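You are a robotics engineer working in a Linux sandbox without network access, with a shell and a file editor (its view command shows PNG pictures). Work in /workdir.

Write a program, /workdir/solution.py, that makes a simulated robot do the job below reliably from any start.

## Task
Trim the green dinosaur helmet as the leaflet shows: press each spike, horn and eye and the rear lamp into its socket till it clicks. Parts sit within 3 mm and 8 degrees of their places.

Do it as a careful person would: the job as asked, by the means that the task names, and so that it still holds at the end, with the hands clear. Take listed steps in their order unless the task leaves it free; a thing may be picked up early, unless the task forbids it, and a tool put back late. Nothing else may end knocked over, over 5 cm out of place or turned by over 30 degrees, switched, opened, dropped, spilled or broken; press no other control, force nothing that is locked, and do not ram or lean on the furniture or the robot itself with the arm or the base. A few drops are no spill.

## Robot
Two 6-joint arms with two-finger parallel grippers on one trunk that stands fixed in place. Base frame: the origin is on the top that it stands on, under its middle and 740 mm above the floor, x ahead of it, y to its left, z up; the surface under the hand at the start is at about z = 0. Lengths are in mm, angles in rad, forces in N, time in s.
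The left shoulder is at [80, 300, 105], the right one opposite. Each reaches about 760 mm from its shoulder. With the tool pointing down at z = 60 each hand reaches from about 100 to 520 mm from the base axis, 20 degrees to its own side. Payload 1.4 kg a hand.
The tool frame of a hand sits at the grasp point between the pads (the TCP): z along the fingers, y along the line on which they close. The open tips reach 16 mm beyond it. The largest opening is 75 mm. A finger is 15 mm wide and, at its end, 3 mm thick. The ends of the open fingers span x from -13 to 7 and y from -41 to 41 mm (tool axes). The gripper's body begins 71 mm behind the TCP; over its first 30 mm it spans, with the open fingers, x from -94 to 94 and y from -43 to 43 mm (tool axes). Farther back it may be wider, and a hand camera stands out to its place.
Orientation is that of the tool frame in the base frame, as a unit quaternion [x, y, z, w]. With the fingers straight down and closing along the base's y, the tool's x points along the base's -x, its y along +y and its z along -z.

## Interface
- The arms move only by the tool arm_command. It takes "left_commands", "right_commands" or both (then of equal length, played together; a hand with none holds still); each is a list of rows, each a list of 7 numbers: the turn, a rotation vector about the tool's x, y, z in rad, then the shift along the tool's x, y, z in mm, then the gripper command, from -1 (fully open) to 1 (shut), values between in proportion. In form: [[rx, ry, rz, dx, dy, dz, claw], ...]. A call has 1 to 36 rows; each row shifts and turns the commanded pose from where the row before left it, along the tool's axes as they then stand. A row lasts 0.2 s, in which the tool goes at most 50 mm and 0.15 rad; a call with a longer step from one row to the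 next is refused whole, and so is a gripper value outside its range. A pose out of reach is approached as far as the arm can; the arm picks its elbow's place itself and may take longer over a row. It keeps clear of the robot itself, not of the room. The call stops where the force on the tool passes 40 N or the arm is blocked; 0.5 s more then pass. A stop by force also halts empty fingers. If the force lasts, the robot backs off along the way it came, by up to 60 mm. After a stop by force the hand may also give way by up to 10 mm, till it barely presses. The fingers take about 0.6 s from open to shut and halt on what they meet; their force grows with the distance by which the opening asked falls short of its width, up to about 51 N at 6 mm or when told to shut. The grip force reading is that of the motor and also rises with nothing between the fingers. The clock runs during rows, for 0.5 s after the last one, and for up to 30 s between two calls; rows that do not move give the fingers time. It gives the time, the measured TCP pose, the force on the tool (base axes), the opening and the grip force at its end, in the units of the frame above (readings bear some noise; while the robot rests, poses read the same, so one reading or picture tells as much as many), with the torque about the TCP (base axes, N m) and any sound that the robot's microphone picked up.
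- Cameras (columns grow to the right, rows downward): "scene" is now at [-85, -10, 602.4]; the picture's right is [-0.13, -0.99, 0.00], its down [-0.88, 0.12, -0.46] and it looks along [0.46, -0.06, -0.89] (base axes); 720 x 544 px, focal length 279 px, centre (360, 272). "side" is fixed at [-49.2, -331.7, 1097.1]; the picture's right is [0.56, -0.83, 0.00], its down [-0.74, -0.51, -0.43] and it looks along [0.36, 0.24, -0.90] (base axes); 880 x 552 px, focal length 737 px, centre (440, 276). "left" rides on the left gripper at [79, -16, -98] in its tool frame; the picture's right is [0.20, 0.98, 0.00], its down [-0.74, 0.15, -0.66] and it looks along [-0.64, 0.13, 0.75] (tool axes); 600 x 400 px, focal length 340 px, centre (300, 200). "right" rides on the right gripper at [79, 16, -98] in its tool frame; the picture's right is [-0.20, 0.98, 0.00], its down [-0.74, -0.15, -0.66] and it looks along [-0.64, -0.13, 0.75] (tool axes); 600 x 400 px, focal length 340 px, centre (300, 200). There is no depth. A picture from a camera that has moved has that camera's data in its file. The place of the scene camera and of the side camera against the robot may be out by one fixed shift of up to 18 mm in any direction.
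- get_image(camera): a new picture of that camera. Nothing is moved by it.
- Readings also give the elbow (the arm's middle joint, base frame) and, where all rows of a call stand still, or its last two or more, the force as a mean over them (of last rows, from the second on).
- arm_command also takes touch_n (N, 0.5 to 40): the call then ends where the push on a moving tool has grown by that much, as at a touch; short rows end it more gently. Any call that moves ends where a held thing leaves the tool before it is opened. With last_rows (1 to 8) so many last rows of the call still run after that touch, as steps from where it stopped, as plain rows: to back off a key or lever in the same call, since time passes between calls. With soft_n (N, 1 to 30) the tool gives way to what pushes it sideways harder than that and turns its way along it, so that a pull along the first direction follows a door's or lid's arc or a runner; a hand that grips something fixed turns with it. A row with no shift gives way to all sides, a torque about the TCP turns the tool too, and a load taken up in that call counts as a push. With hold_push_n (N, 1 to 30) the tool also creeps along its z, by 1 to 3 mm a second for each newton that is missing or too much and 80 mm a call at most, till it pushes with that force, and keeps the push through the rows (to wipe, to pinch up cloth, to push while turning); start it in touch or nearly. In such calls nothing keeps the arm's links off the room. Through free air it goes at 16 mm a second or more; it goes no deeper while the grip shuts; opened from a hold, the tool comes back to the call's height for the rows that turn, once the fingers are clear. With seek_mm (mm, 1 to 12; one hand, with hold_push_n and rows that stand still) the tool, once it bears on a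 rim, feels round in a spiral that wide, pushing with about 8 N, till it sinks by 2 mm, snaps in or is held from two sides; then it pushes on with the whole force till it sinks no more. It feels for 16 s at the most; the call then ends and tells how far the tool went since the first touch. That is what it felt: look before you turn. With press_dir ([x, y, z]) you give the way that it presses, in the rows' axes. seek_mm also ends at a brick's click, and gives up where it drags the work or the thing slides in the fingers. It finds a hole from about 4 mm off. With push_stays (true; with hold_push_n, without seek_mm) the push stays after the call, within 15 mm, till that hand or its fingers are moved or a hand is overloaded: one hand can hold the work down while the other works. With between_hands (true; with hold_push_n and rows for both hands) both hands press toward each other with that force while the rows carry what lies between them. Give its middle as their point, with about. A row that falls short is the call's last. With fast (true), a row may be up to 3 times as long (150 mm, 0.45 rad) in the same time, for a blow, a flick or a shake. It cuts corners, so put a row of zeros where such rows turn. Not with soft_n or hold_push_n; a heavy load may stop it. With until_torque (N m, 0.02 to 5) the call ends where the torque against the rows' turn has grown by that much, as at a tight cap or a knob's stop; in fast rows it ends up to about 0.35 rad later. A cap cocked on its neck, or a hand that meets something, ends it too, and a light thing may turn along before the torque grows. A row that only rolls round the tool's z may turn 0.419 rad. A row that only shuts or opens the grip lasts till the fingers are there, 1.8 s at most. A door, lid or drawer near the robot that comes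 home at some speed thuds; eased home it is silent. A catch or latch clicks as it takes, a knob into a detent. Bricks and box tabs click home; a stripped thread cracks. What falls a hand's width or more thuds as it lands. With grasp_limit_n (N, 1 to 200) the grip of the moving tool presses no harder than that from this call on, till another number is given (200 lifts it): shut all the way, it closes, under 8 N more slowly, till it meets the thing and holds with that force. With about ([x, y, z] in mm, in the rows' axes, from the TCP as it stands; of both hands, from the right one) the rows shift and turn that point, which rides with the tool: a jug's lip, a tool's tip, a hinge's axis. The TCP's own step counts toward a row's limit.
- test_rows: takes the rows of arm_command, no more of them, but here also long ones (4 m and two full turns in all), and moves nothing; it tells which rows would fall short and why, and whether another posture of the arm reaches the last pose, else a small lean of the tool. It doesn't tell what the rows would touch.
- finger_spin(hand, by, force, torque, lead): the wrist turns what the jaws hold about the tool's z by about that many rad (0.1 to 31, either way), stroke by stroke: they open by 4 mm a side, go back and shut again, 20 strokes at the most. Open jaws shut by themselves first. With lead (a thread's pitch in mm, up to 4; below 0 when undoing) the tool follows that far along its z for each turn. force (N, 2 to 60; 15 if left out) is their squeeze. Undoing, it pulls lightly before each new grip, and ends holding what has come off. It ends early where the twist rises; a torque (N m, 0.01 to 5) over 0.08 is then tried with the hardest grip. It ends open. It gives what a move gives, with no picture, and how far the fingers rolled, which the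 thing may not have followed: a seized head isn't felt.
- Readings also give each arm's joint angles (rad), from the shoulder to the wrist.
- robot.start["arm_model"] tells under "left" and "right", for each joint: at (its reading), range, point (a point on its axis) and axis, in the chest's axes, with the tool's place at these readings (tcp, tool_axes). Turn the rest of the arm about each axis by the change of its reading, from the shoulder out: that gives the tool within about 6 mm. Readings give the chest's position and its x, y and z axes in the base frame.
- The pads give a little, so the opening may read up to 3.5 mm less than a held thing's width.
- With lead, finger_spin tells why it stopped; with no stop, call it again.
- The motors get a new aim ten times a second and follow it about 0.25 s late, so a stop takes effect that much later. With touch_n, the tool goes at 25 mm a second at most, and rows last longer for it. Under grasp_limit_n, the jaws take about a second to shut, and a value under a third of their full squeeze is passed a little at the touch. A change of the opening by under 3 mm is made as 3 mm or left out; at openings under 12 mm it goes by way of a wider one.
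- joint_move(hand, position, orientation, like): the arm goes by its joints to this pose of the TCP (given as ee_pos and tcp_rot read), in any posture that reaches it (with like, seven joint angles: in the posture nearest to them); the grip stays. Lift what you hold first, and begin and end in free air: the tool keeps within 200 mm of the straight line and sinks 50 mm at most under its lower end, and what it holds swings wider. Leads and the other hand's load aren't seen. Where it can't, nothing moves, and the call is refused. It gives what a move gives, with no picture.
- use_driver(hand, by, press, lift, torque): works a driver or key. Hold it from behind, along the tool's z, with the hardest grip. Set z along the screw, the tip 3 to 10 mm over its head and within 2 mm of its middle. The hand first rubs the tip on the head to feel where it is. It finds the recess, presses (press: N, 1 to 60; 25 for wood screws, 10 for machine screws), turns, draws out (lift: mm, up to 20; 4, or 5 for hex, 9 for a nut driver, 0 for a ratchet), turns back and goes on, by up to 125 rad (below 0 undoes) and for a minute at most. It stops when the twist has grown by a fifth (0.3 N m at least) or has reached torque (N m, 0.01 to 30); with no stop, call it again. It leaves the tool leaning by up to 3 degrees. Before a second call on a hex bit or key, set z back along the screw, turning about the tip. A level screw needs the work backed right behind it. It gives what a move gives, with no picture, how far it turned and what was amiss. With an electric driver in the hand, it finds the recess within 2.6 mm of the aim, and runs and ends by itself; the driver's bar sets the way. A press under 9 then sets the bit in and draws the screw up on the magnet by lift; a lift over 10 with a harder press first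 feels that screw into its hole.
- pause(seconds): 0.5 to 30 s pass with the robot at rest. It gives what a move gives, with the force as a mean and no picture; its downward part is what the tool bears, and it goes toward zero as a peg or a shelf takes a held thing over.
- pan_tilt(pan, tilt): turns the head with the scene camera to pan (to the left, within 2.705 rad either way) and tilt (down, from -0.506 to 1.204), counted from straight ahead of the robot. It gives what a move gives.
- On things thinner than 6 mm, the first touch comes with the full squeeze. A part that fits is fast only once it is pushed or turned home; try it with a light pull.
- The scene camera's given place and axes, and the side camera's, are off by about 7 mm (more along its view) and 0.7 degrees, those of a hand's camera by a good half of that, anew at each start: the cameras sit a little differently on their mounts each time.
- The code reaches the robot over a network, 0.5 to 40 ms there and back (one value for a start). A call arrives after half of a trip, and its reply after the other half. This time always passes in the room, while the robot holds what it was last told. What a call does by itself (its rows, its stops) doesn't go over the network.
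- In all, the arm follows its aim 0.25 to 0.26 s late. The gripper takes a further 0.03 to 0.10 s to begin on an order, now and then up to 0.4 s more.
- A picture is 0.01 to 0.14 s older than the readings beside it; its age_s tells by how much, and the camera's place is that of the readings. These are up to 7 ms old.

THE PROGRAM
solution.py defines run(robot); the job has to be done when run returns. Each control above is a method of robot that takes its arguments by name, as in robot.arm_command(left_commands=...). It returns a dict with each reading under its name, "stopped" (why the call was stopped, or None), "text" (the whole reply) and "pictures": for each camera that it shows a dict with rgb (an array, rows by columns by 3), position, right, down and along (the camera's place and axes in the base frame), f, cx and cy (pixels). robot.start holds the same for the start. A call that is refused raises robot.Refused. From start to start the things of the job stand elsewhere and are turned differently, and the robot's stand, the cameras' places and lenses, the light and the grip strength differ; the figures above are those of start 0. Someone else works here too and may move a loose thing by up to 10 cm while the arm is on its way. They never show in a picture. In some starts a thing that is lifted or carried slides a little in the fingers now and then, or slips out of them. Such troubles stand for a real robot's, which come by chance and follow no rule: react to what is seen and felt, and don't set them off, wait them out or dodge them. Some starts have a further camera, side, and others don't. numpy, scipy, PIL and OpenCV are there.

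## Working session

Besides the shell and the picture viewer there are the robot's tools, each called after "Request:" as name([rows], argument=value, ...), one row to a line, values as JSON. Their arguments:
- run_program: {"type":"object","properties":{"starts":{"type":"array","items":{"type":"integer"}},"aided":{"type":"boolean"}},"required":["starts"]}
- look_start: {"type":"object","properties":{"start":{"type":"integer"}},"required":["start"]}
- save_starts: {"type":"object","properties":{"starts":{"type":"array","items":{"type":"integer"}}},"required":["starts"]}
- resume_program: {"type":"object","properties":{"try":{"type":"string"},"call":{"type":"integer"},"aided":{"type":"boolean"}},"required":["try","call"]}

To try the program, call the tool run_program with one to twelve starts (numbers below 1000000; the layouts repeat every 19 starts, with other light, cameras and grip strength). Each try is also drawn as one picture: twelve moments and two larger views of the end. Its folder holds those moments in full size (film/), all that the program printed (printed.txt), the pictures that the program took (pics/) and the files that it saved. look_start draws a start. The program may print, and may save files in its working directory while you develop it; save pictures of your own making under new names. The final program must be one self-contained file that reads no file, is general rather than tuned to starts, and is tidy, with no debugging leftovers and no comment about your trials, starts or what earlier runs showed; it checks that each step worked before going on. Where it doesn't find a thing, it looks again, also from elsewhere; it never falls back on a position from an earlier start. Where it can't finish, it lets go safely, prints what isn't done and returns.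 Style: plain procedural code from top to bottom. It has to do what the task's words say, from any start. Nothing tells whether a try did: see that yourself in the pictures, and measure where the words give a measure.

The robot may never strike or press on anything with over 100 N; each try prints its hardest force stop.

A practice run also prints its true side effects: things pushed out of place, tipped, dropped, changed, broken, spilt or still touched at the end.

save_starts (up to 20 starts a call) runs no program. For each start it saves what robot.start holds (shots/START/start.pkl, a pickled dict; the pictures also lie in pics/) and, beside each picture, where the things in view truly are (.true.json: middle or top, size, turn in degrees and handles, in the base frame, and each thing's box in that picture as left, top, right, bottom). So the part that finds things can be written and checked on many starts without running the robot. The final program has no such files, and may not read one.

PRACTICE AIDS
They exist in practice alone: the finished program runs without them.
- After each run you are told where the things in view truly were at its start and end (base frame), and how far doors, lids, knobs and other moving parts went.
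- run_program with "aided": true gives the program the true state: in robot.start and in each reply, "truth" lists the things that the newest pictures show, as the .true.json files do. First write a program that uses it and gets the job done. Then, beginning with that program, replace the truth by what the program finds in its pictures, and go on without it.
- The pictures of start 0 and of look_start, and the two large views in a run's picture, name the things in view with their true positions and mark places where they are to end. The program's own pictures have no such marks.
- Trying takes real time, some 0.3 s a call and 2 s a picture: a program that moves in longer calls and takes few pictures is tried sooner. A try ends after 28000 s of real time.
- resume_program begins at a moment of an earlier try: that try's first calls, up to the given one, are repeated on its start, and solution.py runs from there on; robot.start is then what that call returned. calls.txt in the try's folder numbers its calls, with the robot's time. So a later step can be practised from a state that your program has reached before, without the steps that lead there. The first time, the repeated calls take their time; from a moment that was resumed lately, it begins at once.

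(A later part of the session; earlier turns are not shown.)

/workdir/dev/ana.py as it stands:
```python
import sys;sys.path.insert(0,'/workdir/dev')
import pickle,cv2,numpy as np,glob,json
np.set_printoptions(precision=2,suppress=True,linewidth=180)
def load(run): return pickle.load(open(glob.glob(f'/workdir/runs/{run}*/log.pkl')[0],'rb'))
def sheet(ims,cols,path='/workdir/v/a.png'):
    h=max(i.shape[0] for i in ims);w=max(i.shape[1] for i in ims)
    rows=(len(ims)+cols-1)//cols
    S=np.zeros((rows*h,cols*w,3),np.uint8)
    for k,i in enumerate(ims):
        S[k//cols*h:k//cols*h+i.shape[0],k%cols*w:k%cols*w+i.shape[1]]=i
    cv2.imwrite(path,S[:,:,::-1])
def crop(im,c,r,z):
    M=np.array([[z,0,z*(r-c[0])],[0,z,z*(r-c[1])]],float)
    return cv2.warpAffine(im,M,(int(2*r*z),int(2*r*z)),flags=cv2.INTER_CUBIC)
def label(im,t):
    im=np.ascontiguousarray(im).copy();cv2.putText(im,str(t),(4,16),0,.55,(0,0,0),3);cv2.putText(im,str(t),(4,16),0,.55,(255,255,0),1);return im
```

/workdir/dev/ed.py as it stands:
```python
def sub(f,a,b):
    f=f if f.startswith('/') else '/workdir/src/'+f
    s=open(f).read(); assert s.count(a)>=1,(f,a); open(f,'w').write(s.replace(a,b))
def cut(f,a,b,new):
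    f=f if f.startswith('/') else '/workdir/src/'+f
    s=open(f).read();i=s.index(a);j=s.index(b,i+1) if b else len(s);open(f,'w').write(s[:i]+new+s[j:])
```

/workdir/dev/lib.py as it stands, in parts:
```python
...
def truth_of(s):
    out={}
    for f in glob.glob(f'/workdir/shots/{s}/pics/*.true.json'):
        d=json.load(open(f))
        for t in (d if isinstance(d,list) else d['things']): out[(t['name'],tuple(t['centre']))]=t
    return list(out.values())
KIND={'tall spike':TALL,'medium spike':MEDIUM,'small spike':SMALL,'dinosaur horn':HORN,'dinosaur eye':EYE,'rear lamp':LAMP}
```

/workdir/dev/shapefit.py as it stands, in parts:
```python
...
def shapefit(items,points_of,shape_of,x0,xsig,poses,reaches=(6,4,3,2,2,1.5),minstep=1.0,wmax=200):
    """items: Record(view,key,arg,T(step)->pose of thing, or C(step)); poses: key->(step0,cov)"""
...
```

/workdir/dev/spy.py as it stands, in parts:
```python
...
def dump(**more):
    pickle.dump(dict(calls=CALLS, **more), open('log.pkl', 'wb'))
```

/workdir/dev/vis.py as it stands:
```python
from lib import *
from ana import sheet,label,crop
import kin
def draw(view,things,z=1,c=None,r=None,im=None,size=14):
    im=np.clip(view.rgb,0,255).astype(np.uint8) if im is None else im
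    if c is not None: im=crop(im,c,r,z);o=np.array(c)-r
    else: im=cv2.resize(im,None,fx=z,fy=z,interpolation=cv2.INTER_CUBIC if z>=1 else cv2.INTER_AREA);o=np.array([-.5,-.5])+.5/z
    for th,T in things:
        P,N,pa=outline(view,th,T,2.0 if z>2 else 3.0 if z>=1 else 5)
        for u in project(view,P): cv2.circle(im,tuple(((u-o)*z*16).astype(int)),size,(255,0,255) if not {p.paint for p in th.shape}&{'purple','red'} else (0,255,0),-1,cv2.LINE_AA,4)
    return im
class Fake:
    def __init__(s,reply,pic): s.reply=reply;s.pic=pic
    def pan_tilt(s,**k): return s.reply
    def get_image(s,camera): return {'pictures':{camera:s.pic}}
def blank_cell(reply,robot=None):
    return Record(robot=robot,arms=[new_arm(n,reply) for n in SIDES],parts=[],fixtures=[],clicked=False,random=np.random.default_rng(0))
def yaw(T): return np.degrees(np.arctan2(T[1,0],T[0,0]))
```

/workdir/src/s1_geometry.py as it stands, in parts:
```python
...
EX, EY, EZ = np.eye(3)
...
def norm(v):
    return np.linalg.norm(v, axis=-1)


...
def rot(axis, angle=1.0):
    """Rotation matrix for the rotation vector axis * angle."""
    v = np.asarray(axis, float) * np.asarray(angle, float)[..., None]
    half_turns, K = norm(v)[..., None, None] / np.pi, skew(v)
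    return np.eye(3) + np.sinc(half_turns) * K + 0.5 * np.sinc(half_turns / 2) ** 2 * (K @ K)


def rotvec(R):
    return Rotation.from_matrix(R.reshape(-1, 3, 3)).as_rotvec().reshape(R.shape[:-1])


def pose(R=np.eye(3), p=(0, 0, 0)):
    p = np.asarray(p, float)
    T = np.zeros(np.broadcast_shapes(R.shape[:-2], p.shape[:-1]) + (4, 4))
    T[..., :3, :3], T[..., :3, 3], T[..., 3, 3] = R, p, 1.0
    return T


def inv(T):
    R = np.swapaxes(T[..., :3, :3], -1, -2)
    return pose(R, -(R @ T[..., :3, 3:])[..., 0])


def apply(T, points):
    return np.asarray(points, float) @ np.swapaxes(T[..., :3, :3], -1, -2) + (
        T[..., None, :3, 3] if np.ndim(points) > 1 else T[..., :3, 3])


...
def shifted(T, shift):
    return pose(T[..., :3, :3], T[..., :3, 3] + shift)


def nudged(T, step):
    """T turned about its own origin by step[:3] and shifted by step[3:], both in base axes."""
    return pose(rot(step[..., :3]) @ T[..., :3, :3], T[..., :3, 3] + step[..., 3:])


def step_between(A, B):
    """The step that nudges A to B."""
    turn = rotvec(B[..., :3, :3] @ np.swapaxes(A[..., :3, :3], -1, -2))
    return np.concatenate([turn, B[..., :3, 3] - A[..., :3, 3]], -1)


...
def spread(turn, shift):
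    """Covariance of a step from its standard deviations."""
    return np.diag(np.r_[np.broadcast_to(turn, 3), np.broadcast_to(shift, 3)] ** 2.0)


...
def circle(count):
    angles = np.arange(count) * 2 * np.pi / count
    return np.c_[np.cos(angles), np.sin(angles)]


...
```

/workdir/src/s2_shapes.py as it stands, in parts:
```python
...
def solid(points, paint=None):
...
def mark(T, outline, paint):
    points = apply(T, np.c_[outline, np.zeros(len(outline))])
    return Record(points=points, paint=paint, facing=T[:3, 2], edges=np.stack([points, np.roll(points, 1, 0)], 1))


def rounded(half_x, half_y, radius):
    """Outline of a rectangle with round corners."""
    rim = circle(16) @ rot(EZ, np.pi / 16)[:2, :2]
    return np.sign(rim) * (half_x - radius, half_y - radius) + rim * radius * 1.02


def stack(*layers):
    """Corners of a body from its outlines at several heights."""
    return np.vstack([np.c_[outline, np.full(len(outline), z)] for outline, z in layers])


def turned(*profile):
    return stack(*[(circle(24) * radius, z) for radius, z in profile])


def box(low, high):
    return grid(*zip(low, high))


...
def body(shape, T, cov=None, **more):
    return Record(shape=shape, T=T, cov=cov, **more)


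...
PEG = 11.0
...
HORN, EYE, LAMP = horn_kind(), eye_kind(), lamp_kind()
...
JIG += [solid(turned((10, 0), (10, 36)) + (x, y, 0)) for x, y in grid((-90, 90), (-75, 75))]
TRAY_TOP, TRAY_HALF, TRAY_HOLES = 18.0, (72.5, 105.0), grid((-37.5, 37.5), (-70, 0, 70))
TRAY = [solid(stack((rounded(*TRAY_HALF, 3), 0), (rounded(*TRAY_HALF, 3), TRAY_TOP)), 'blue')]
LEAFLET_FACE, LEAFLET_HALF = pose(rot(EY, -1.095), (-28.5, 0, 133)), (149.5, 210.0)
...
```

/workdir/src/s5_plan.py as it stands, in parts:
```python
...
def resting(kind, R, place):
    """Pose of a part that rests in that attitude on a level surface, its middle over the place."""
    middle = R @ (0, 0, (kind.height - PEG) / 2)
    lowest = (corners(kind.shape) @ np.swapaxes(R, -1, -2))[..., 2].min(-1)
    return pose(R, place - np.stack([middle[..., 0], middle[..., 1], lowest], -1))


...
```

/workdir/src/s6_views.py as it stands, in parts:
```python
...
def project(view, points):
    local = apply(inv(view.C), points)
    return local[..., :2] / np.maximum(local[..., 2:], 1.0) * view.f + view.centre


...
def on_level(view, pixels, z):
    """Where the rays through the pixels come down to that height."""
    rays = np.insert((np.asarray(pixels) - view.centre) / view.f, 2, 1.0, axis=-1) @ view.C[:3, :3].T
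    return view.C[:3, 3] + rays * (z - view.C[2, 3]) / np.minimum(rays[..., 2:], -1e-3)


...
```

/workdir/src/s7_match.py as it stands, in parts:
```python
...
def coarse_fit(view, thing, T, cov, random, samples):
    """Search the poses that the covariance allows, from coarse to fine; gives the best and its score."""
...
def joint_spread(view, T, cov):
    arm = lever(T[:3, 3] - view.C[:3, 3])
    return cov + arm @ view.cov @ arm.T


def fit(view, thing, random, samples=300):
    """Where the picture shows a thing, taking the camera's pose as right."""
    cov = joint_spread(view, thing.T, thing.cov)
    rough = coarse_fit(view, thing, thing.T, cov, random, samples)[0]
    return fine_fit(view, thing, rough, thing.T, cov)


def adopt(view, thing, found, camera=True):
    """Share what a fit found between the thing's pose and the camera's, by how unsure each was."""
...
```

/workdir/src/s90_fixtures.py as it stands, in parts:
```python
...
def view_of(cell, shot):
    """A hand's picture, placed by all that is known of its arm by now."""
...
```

View /workdir/v/a.png

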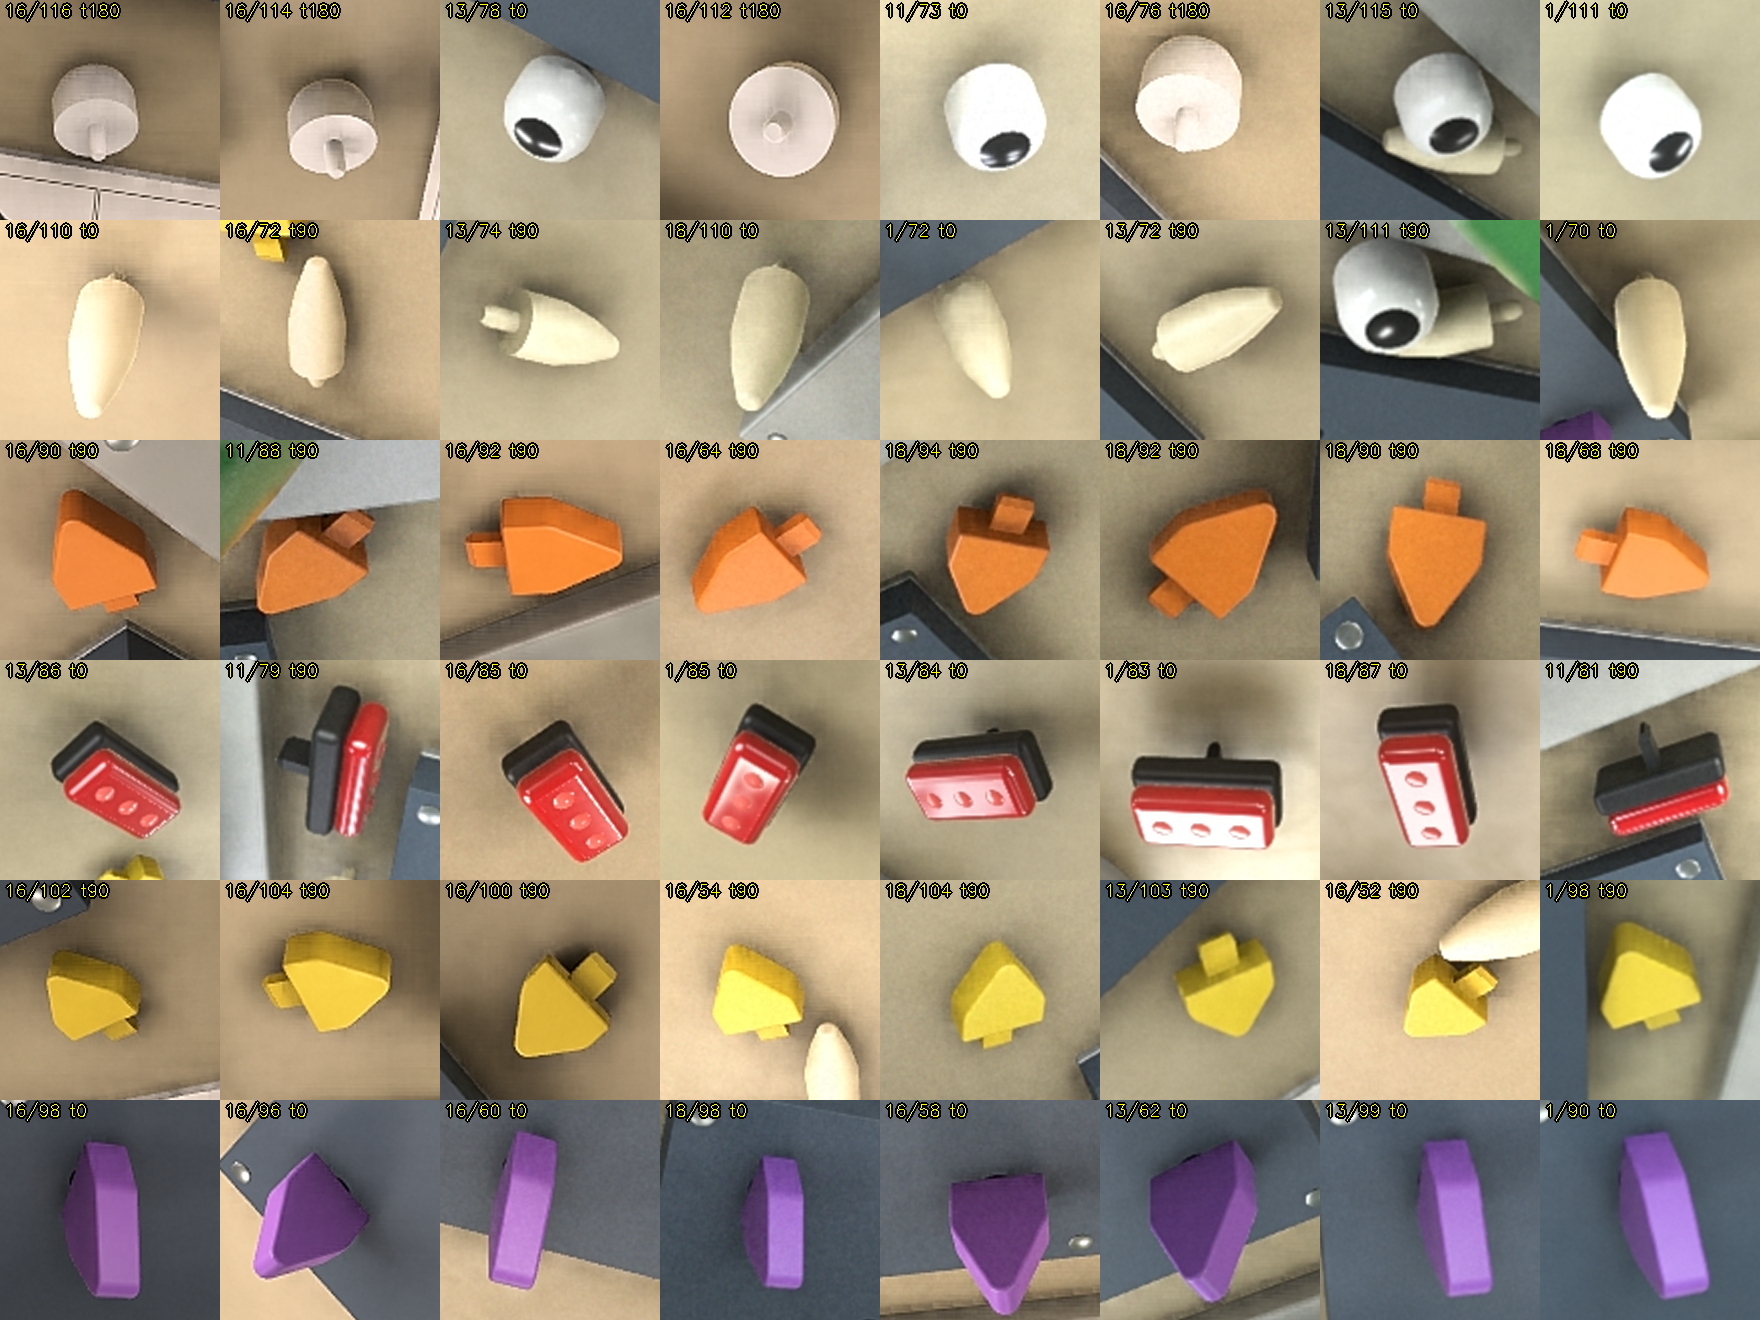

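```bash
cd /workdir/dev; python - <<'EOF'
from ed import *
sub('s2_shapes.py','18.0, (72.5, 105.0), grid','18.0, (69.8, 104.7), grid')
sub('s2_shapes.py',"TRAY = [solid(stack((rounded(*TRAY_HALF, 3), 0), (rounded(*TRAY_HALF, 3), TRAY_TOP)), 'blue')]","TRAY = [solid(box((-69.8, -104.7, 0), (69.8, 104.7, TRAY_TOP)), 'blue')]")
EOF
cat > ../src/s91_parts.py <<'EOF'


# ---------------------------------------------------------------- finding the parts

RESTING_SPREAD = spread((0.035, 0.035, 0.14), (3.5, 3.5, 0.8))


def floor_under(cell, place):
    """Height of what a thing at that place would rest on."""
    for thing in cell.trays + [cell.jig]:
        reach = thing.shape[0].points.max(0)
        if (abs(apply(inv(thing.T), place)[:2]) < reach[:2]).all():
            return reach[2]
    return 0.0


def attitudes(cell, kind, view, pixel):
    """The poses in which a part of that kind may rest where the picture shows it."""
    poses = []
    for R in kind.rests:
        upright = abs(R[2, 2]) > 0.99
        yaws = [0.0] if upright and kind.round else np.arange(10 if upright else 20) * np.pi / 10
        height = resting(kind, R, np.zeros(3))[2] @ (0, 0, 0.4 * kind.height, 1)
        floor = floor_under(cell, on_level(view, pixel, height + 9))
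        place = on_level(view, pixel, floor + height) - height * EZ
        poses += [resting(kind, rot(EZ, yaw) @ R, place) for yaw in yaws]
    place = on_level(view, pixel, TRAY_TOP + 0.4 * kind.height)
    for hole in [apply(tray.T, hole) for tray in cell.trays for hole in tray.holes]:
        if norm((hole - place)[:2]) < 20:
            poses += [pose(rot(EZ, yaw), hole) for yaw in np.arange(1 if kind.round else 10) * np.pi / 10]
    return poses


def weigh(cell, guess, views):
    """Fit a guess to several pictures in turn; its score tells how well it explains them."""
    scores, counts = [0.0], [1e-6]
    for view in views:
        found = fit(view, guess, cell.random, 200)
        if found.count > 15:
            miss = step_between(guess.T, found.T)
            surprise = miss @ np.linalg.solve(joint_spread(view, guess.T, guess.cov), miss)
            adopt(view, guess, found, camera=False)
            scores.append(found.score - 0.004 * surprise)
            counts.append(found.count)
    guess.score = np.average(scores, weights=counts)
    return guess


def examine(cell, kinds, views, pixel, part=None):
    """The guesses, best first, for what shows at that pixel of the first view."""
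    guesses = []
    for kind in kinds:
        for T in attitudes(cell, kind, views[0], pixel):
            guess = body(kind.shape, T, RESTING_SPREAD, kind=kind, stands_for=part)
            guess.T, guess.score = coarse_fit(views[0], guess, T, joint_spread(views[0], T, guess.cov), cell.random, 100)
            guess.T = T if guess.score < 0 else shifted(guess.T, (T - guess.T)[2, 3] * EZ)
            guess.T[:3, :3] = rot(EZ, rotvec(guess.T[:3, :3] @ T[:3, :3].T)[2]) @ T[:3, :3]
            guesses.append(guess)
    guesses = [weigh(cell, guess, views[:3]) for guess in sorted(guesses, key=lambda guess: -guess.score)[:10]]
    return sorted(guesses, key=lambda guess: -guess.score)
EOF
cat > p3.py <<'EOF'
from vis import *
def middle(g): return apply(g.T,(0,0,(g.kind.height-PEG)/2))
def cases(starts=(1,5,11,13,16,18)):
  for s in starts:
    cell,shots,marks,truth=pickle.load(open(f'/tmp/c010_{s}.pkl','rb'))
    for t in cell.trays: t.holes=np.c_[TRAY_HOLES,np.full(6,18.)];t.shape=TRAY
    for t in truth:
        V=[view_of(cell,shots[i]) for i,u in marks if u['centre']==t['centre']]
        if len(V)==3: yield s,cell,t,V
if __name__=='__main__':
  out=[]
  for s,cell,t,V in cases([int(a) for a in sys.argv[2:]]):
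    k=KIND[t['name']];t0=time.time();c=np.array(t['centre'])+(cell.helmet.T[:3,3]-[u for u in truth_of(s) if 'helmet' in u['name']][0]['centre'])*(1,1,0)
    G=examine(cell,[k] if k.paint not in('cream','white') else [HORN,EYE],V,project(V[0],c));g=G[0]
    other=[h.score for h in G if h.kind is not g.kind or h.T[:3,2]@g.T[:3,2]<.95]
    tl=np.degrees(np.arccos(g.T[2,2]));print(s,f"{t['name'][-10:]:10s} {'' if g.kind is k else 'WRONG'} t{t['tilt']:3d}/{tl:3.0f} y{t['yaw']:5.0f}/{yaw(g.T):5.0f} {g.score:.2f} {max(other+[0]):.2f}",(middle(g)-c).round(),f'{time.time()-t0:.1f}s')
    out.append((s,t,g.T,g.kind.name,g.score))
  pickle.dump(out,open(f'/tmp/p3_{sys.argv[1]}.pkl','wb'))
EOF
export OMP_NUM_THREADS=1; python p3.py a 1 5 11 > /tmp/a.txt & python p3.py b 13 16 18 > /tmp/b.txt; wait; sort -k2,3 /tmp/a.txt /tmp/b.txt
```

```text
1 dium spike  t 90/ 90 y   51/  109 0.73 0.23 [ 3.  1. -2.] 0.8s
1 dium spike  t 90/ 90 y   68/ -136 0.75 0.21 [ 2.  1. -0.] 0.7s
11 dium spike  t 90/ 89 y  100/  172 0.73 0.31 [ 4. -4. -0.] 0.7s
11 dium spike  t 90/ 90 y -144/  -47 0.67 0.26 [-1. -1. -1.] 0.7s
13 dium spike  t 90/ 88 y -167/  -85 0.71 0.29 [3. 1. 0.] 0.8s
13 dium spike  t 90/ 90 y   58/  129 0.70 0.23 [ 1. -3. -1.] 0.9s
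16 dium spike  t 90/ 89 y -157/ -117 0.69 0.23 [ 1.  2. -1.] 0.7s
16 dium spike  t 90/ 90 y  -34/   10 0.73 0.23 [ 6. -2. -2.] 0.7s
18 dium spike  t 90/ 89 y   32/  175 0.73 0.25 [ 3. -3. -1.] 0.7s
18 dium spike  t 90/ 91 y  -95/  -46 0.69 0.25 [ 0. -1. -1.] 0.7s
5 dium spike  t 90/ 90 y   34/   88 0.67 0.25 [ 0. -2. -1.] 0.7s
1 mall spike  t 90/ 89 y -121/  -66 0.59 0.27 [ 2. -0. -1.] 0.8s
1 mall spike  t 90/ 90 y   51/  101 0.66 0.27 [ 3. -1. -2.] 0.7s
11 mall spike  t 90/ 89 y  -38/   11 0.70 0.33 [ 5. -0. -1.] 0.7s
13 mall spike  t 90/ 91 y    8/   65 0.69 0.28 [ 2.  1. -2.] 0.7s
13 mall spike  t 90/ 92 y   55/  105 0.68 0.27 [ 1. -2. -1.] 0.9s
16 mall spike  t 90/ 89 y -128/  -79 0.65 0.30 [ 3. -1. -1.] 0.7s
16 mall spike  t 90/ 89 y -140/  -83 0.66 0.28 [ 1. -0. -1.] 0.7s
18 mall spike  t 90/ 88 y -170/ -114 0.71 0.29 [ 2. -0.  0.] 0.7s
18 mall spike  t 90/ 90 y   84/  133 0.68 0.27 [ 3. -1. -1.] 0.7s
5 mall spike  t 90/ 88 y   -3/   49 0.67 0.45 [ 1. -3. -0.] 0.7s
1 nosaur eye  t  0/  1 y  -43/    5 0.71 0.54 [-0.  1.  3.] 1.0s
1 nosaur eye  t  0/  1 y  165/   -1 0.82 0.74 [-0. -2.  0.] 1.0s
11 nosaur eye  t  0/  1 y  -64/  -16 0.77 0.65 [ 4. -1.  2.] 1.0s
13 nosaur eye  t  0/  0 y  -99/    6 0.75 0.61 [0. 0. 1.] 1.0s
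13 nosaur eye  t  0/  1 y  -29/   -6 0.80 0.73 [-1. -3.  0.] 1.0s
16 nosaur eye  t180/178 y  -35/  179 0.69 0.45 [-3.  2.  2.] 1.1s
16 nosaur eye  t180/178 y  -57/ -176 0.74 0.50 [1. 0. 2.] 1.0s
18 nosaur eye  t  0/  1 y    3/   -7 0.81 0.73 [ 2. -1.  1.] 1.0s
5 nosaur eye  t  0/  1 y  -12/    4 0.73 0.62 [ 0. -0.  1.] 1.0s
1 osaur horn  t  0/  0 y  -53/   -8 0.80 0.42 [ 2. -2.  1.] 1.0s
1 osaur horn  t 90/ 89 y -179/ -150 0.75 0.41 [-1.  0.  3.] 1.0s
11 osaur horn  t  0/  1 y  122/   -2 0.78 0.35 [ 3. -1.  2.] 1.1s
13 osaur horn  t 90/ 89 y  122/ -145 0.74 0.43 [-0.  1.  2.] 1.0s
13 osaur horn  t 90/ 89 y -180/  124 0.82 0.53 [-1. -2.  1.] 1.0s
16 osaur horn  t  0/  1 y    8/   12 0.66 0.28 [-3.  3.  2.] 1.0s
16 osaur horn  t 90/ 89 y   88/  137 0.83 0.57 [ 2. -0.  1.] 1.0s
18 osaur horn  t  0/  0 y    7/    7 0.78 0.30 [ 3. -3.  1.] 1.0s
5 osaur horn  t  0/  0 y  164/   10 0.76 0.31 [ 0. -2.  1.] 1.0s
1 rear lamp   t  0/  3 y  -65/   25 0.47 0.35 [-1. -3. -2.] 1.1s
11 rear lamp   t 90/ 91 y   -2/ -155 0.48 0.31 [ 4. -1. -2.] 1.0s
13 rear lamp   t  0/176 y    3/   93 0.39 0.38 [ 2. -3. -0.] 1.0s
16 rear lamp   t  0/ 91 y  102/  143 0.47 0.40 [-3. -5. -5.] 1.0s
18 rear lamp   t  0/  6 y   41/  131 0.35 0.34 [ 1. -1. -4.] 1.1s
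1 tall spike  t  0/  1 y  -90/    0 0.62 0.15 [ 1.  1. -1.] 0.8s
1 tall spike  t  0/  1 y  -90/    1 0.61 0.25 [ 3.  1. -1.] 0.8s
11 tall spike  t  0/  1 y  -90/  178 0.64 0.29 [ 3. -1. -1.] 0.8s
13 tall spike  t  0/  1 y  -90/   -0 0.63 0.23 [-1. -3. -1.] 0.8s
13 tall spike  t  0/  1 y  -90/  180 0.63 0.23 [ 1.  0. -0.] 0.8s
16 tall spike  t  0/  0 y  -90/   -0 0.68 0.31 [ 3. -3. -1.] 0.8s
16 tall spike  t  0/  1 y  -90/ -180 0.64 0.27 [-2.  1.  0.] 0.8s
18 tall spike  t  0/  1 y  -90/   -0 0.63 0.26 [ 4. -0. -1.] 0.8s
18 tall spike  t  0/  1 y  -90/  180 0.64 0.23 [-0.  0. -0.] 0.8s
5 tall spike  t  0/  1 y  -90/    0 0.62 0.17 [ 1. -2. -1.] 0.8s
```

```bash
cd /workdir/dev; cat > p4.py <<'EOF'
from shapefit import *
from p3 import cases
F={(s,tuple(t['centre'])):T for n in 'ab' for s,t,T,k,sc in pickle.load(open(f'/tmp/p3_{n}.pkl','rb'))}
def tabp(a,b,L,c=.6): return stack((rounded(a,b,.01),0),(rounded(a,b,.01),1-L),(rounded(a-c,b-c,.01),-L))
def spike(x):
    bw,sw,sh,h,tr,th,ch,ta,tb,tl=x
    def o(i): return np.r_[[(bw-i,i),(i-bw,i),(sw-i,sh),(i-sw,sh)],circle(12)[:7]*(tr-i)+(0,h-tr)]
    return [stack((o(ch),-th),(o(0),ch-th),(o(0),th-ch),(o(ch),th))[:,[0,2,1]],tabp(ta,tb,tl)]
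def horn(x): return [turned((x[0],0),(x[1],x[2]),(x[3],20),(x[4],28),(x[5],x[6]-2.5),(x[7],x[6])),turned((x[8],0),(x[8],1-x[9]),(x[8]-.7,-x[9]))]
def eye(x): return [turned((x[0],0),(x[1],4),(x[2],9),(x[3],13),(x[4],16.5),(x[5],x[6])),turned((x[7],0),(x[7],1-x[8]),(x[7]-.7,-x[8])),np.c_[circle(24)*x[9],np.full(24,x[10])]]
def slab(hx,hy,r,z0,z1,b0,b1): return stack((rounded(hx-b0,hy-b0,r-b0*.6),z0),(rounded(hx,hy,r),z0+b0),(rounded(hx,hy,r),z1-b1),(rounded(hx-b1,hy-b1,r-b1*.6),z1))
def lamp(x): return [slab(x[0],x[1],x[2],0,x[3],x[4],x[4]),slab(x[5],x[6],x[7],x[8],x[9],x[10],x[10]),tabp(x[11],x[12],x[13])]
sp=lambda h:([13.3,14,.36*h,h,3.4,6,.6,5,2,11],[1,1,2,1,1,.5,.3,.5,.5,.5])
M={'tall spike':(spike,*sp(41)),'medium spike':(spike,*sp(33)),'small spike':(spike,*sp(26)),
 'dinosaur horn':(horn,[9,9.5,11,8.5,6.5,3.6,39,1.8,3,11],[1,1,3,1,1,1,1,1,.5,.5]),
 'dinosaur eye':(eye,[12.6,13.2,13.5,13,11,6.5,20,3,11,7,19.8],[1,1,1,1,1,2,1,.5,.5,1,1]),
 'rear lamp':(lamp,[11,21,3,8,1.2,9.5,19,3,8,17,1.5,5,2,11],[.5,.5,1,2,.5,1.5,1.5,1,2,1.5,.7,.5,.5,.5])}
ims=[];C=list(cases())
for name in sys.argv[1:]:
    name=[n for n in M if name in n][0];fn,x0,sg=M[name];k=KIND[name];items=[];poses={}
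    def shp(x,_):
        P=fn(x)
        if k is LAMP: return [solid(P[0],'black'),solid(P[1],'red'),solid(P[2],'black')]
        return [solid(p,k.paint) for p in P[:2]]+([mark(pose(p=(0,0,x[10])),P[2][:,:2],'black')] if k is EYE else [])
    for s,cell,t,V in C:
        if t['name']!=name: continue
        T=F[s,tuple(t['centre'])]
        if k is LAMP and t['tilt']==0: T=pose(rot(EZ,np.radians(t['yaw']+90)),(*(T@(0,0,3.5,1))[:2],10.5))
        g=weigh(cell,body(shp(x0,0),T,spread((.02,.02,.05),(2.5,2.5,1))),V)
        for j,v in enumerate(V):
            f=fit(v,g,cell.random);poses[s,t['centre'][0],j]=(step_between(f.T,g.T),joint_spread(v,g.T,g.cov));items.append(Record(view=v,key=(s,t['centre'][0],j),arg=0,T=lambda st,T=f.T:nudged(T,st)))
    x,sd,S=shapefit(items,lambda x,_:fn(x),shp,x0,sg,poses,(3,2.5,2,2,1.5,1.5))
    print(name,x,'\n   ',sd)
    for it in items[1::max(len(items)//8,1)][:8]:
        T=it.T(S[it.key]);ims.append(draw(it.view,[(body(shp(x,0),T),T)],z=2.2,c=project(it.view,apply(T,(0,0,(k.height-11)/2))),r=50,size=10))
sheet(ims,8,f'/workdir/v/{"a" if "lamp" in sys.argv else "b"}.png')
EOF
export OMP_NUM_THREADS=1; python p4.py tall medium small > /tmp/a.txt & python p4.py horn eye lamp; wait; cat /tmp/a.txt
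```

```text
n 2121 median|r| 0.121 within .5: 0.89
dinosaur horn [ 9.41  9.44 15.44  8.56  6.64  3.94 38.01  2.7   2.88 10.36] 
    [0.03 0.03 0.26 0.03 0.04 0.05 0.1  0.08 0.03 0.08]
n 2882 median|r| 0.132 within .5: 0.95
dinosaur eye [13.23 13.31 13.41 13.04 11.22  7.99 19.66  2.81 10.78  7.07 18.7 ] 
    [0.03 0.05 0.03 0.03 0.05 0.55 0.48 0.35 0.35 0.02 0.06]
n 1853 median|r| 0.179 within .5: 0.81
rear lamp [10.78 20.59  2.92  8.57  1.3   9.4  19.12  3.26  8.92 17.22  1.92  5.07  1.64 11.13] 
    [0.04 0.06 0.15 0.22 0.14 0.03 0.05 0.13 0.1  0.14 0.11 0.2  0.11 0.16]
n 2440 median|r| 0.126 within .5: 0.96
tall spike [13.58 13.73 16.52 40.19  4.07  5.97  0.84  5.    2.   11.  ] 
    [0.05 0.04 0.14 0.11 0.09 0.03 0.05 0.5  0.5  0.5 ]
n 3246 median|r| 0.144 within .5: 0.92
medium spike [13.48 13.58 12.73 32.44  3.86  6.07  0.62  5.    1.77 11.02] 
    [0.04 0.04 0.08 0.06 0.07 0.2  0.21 0.03 0.06 0.04]
n 2603 median|r| 0.257 within .5: 0.8
small spike [13.44 13.49  9.61 25.49  4.16  6.2   0.64  5.02  1.76 10.99] 
    [0.04 0.05 0.09 0.07 0.11 0.21 0.22 0.03 0.07 0.06]
```

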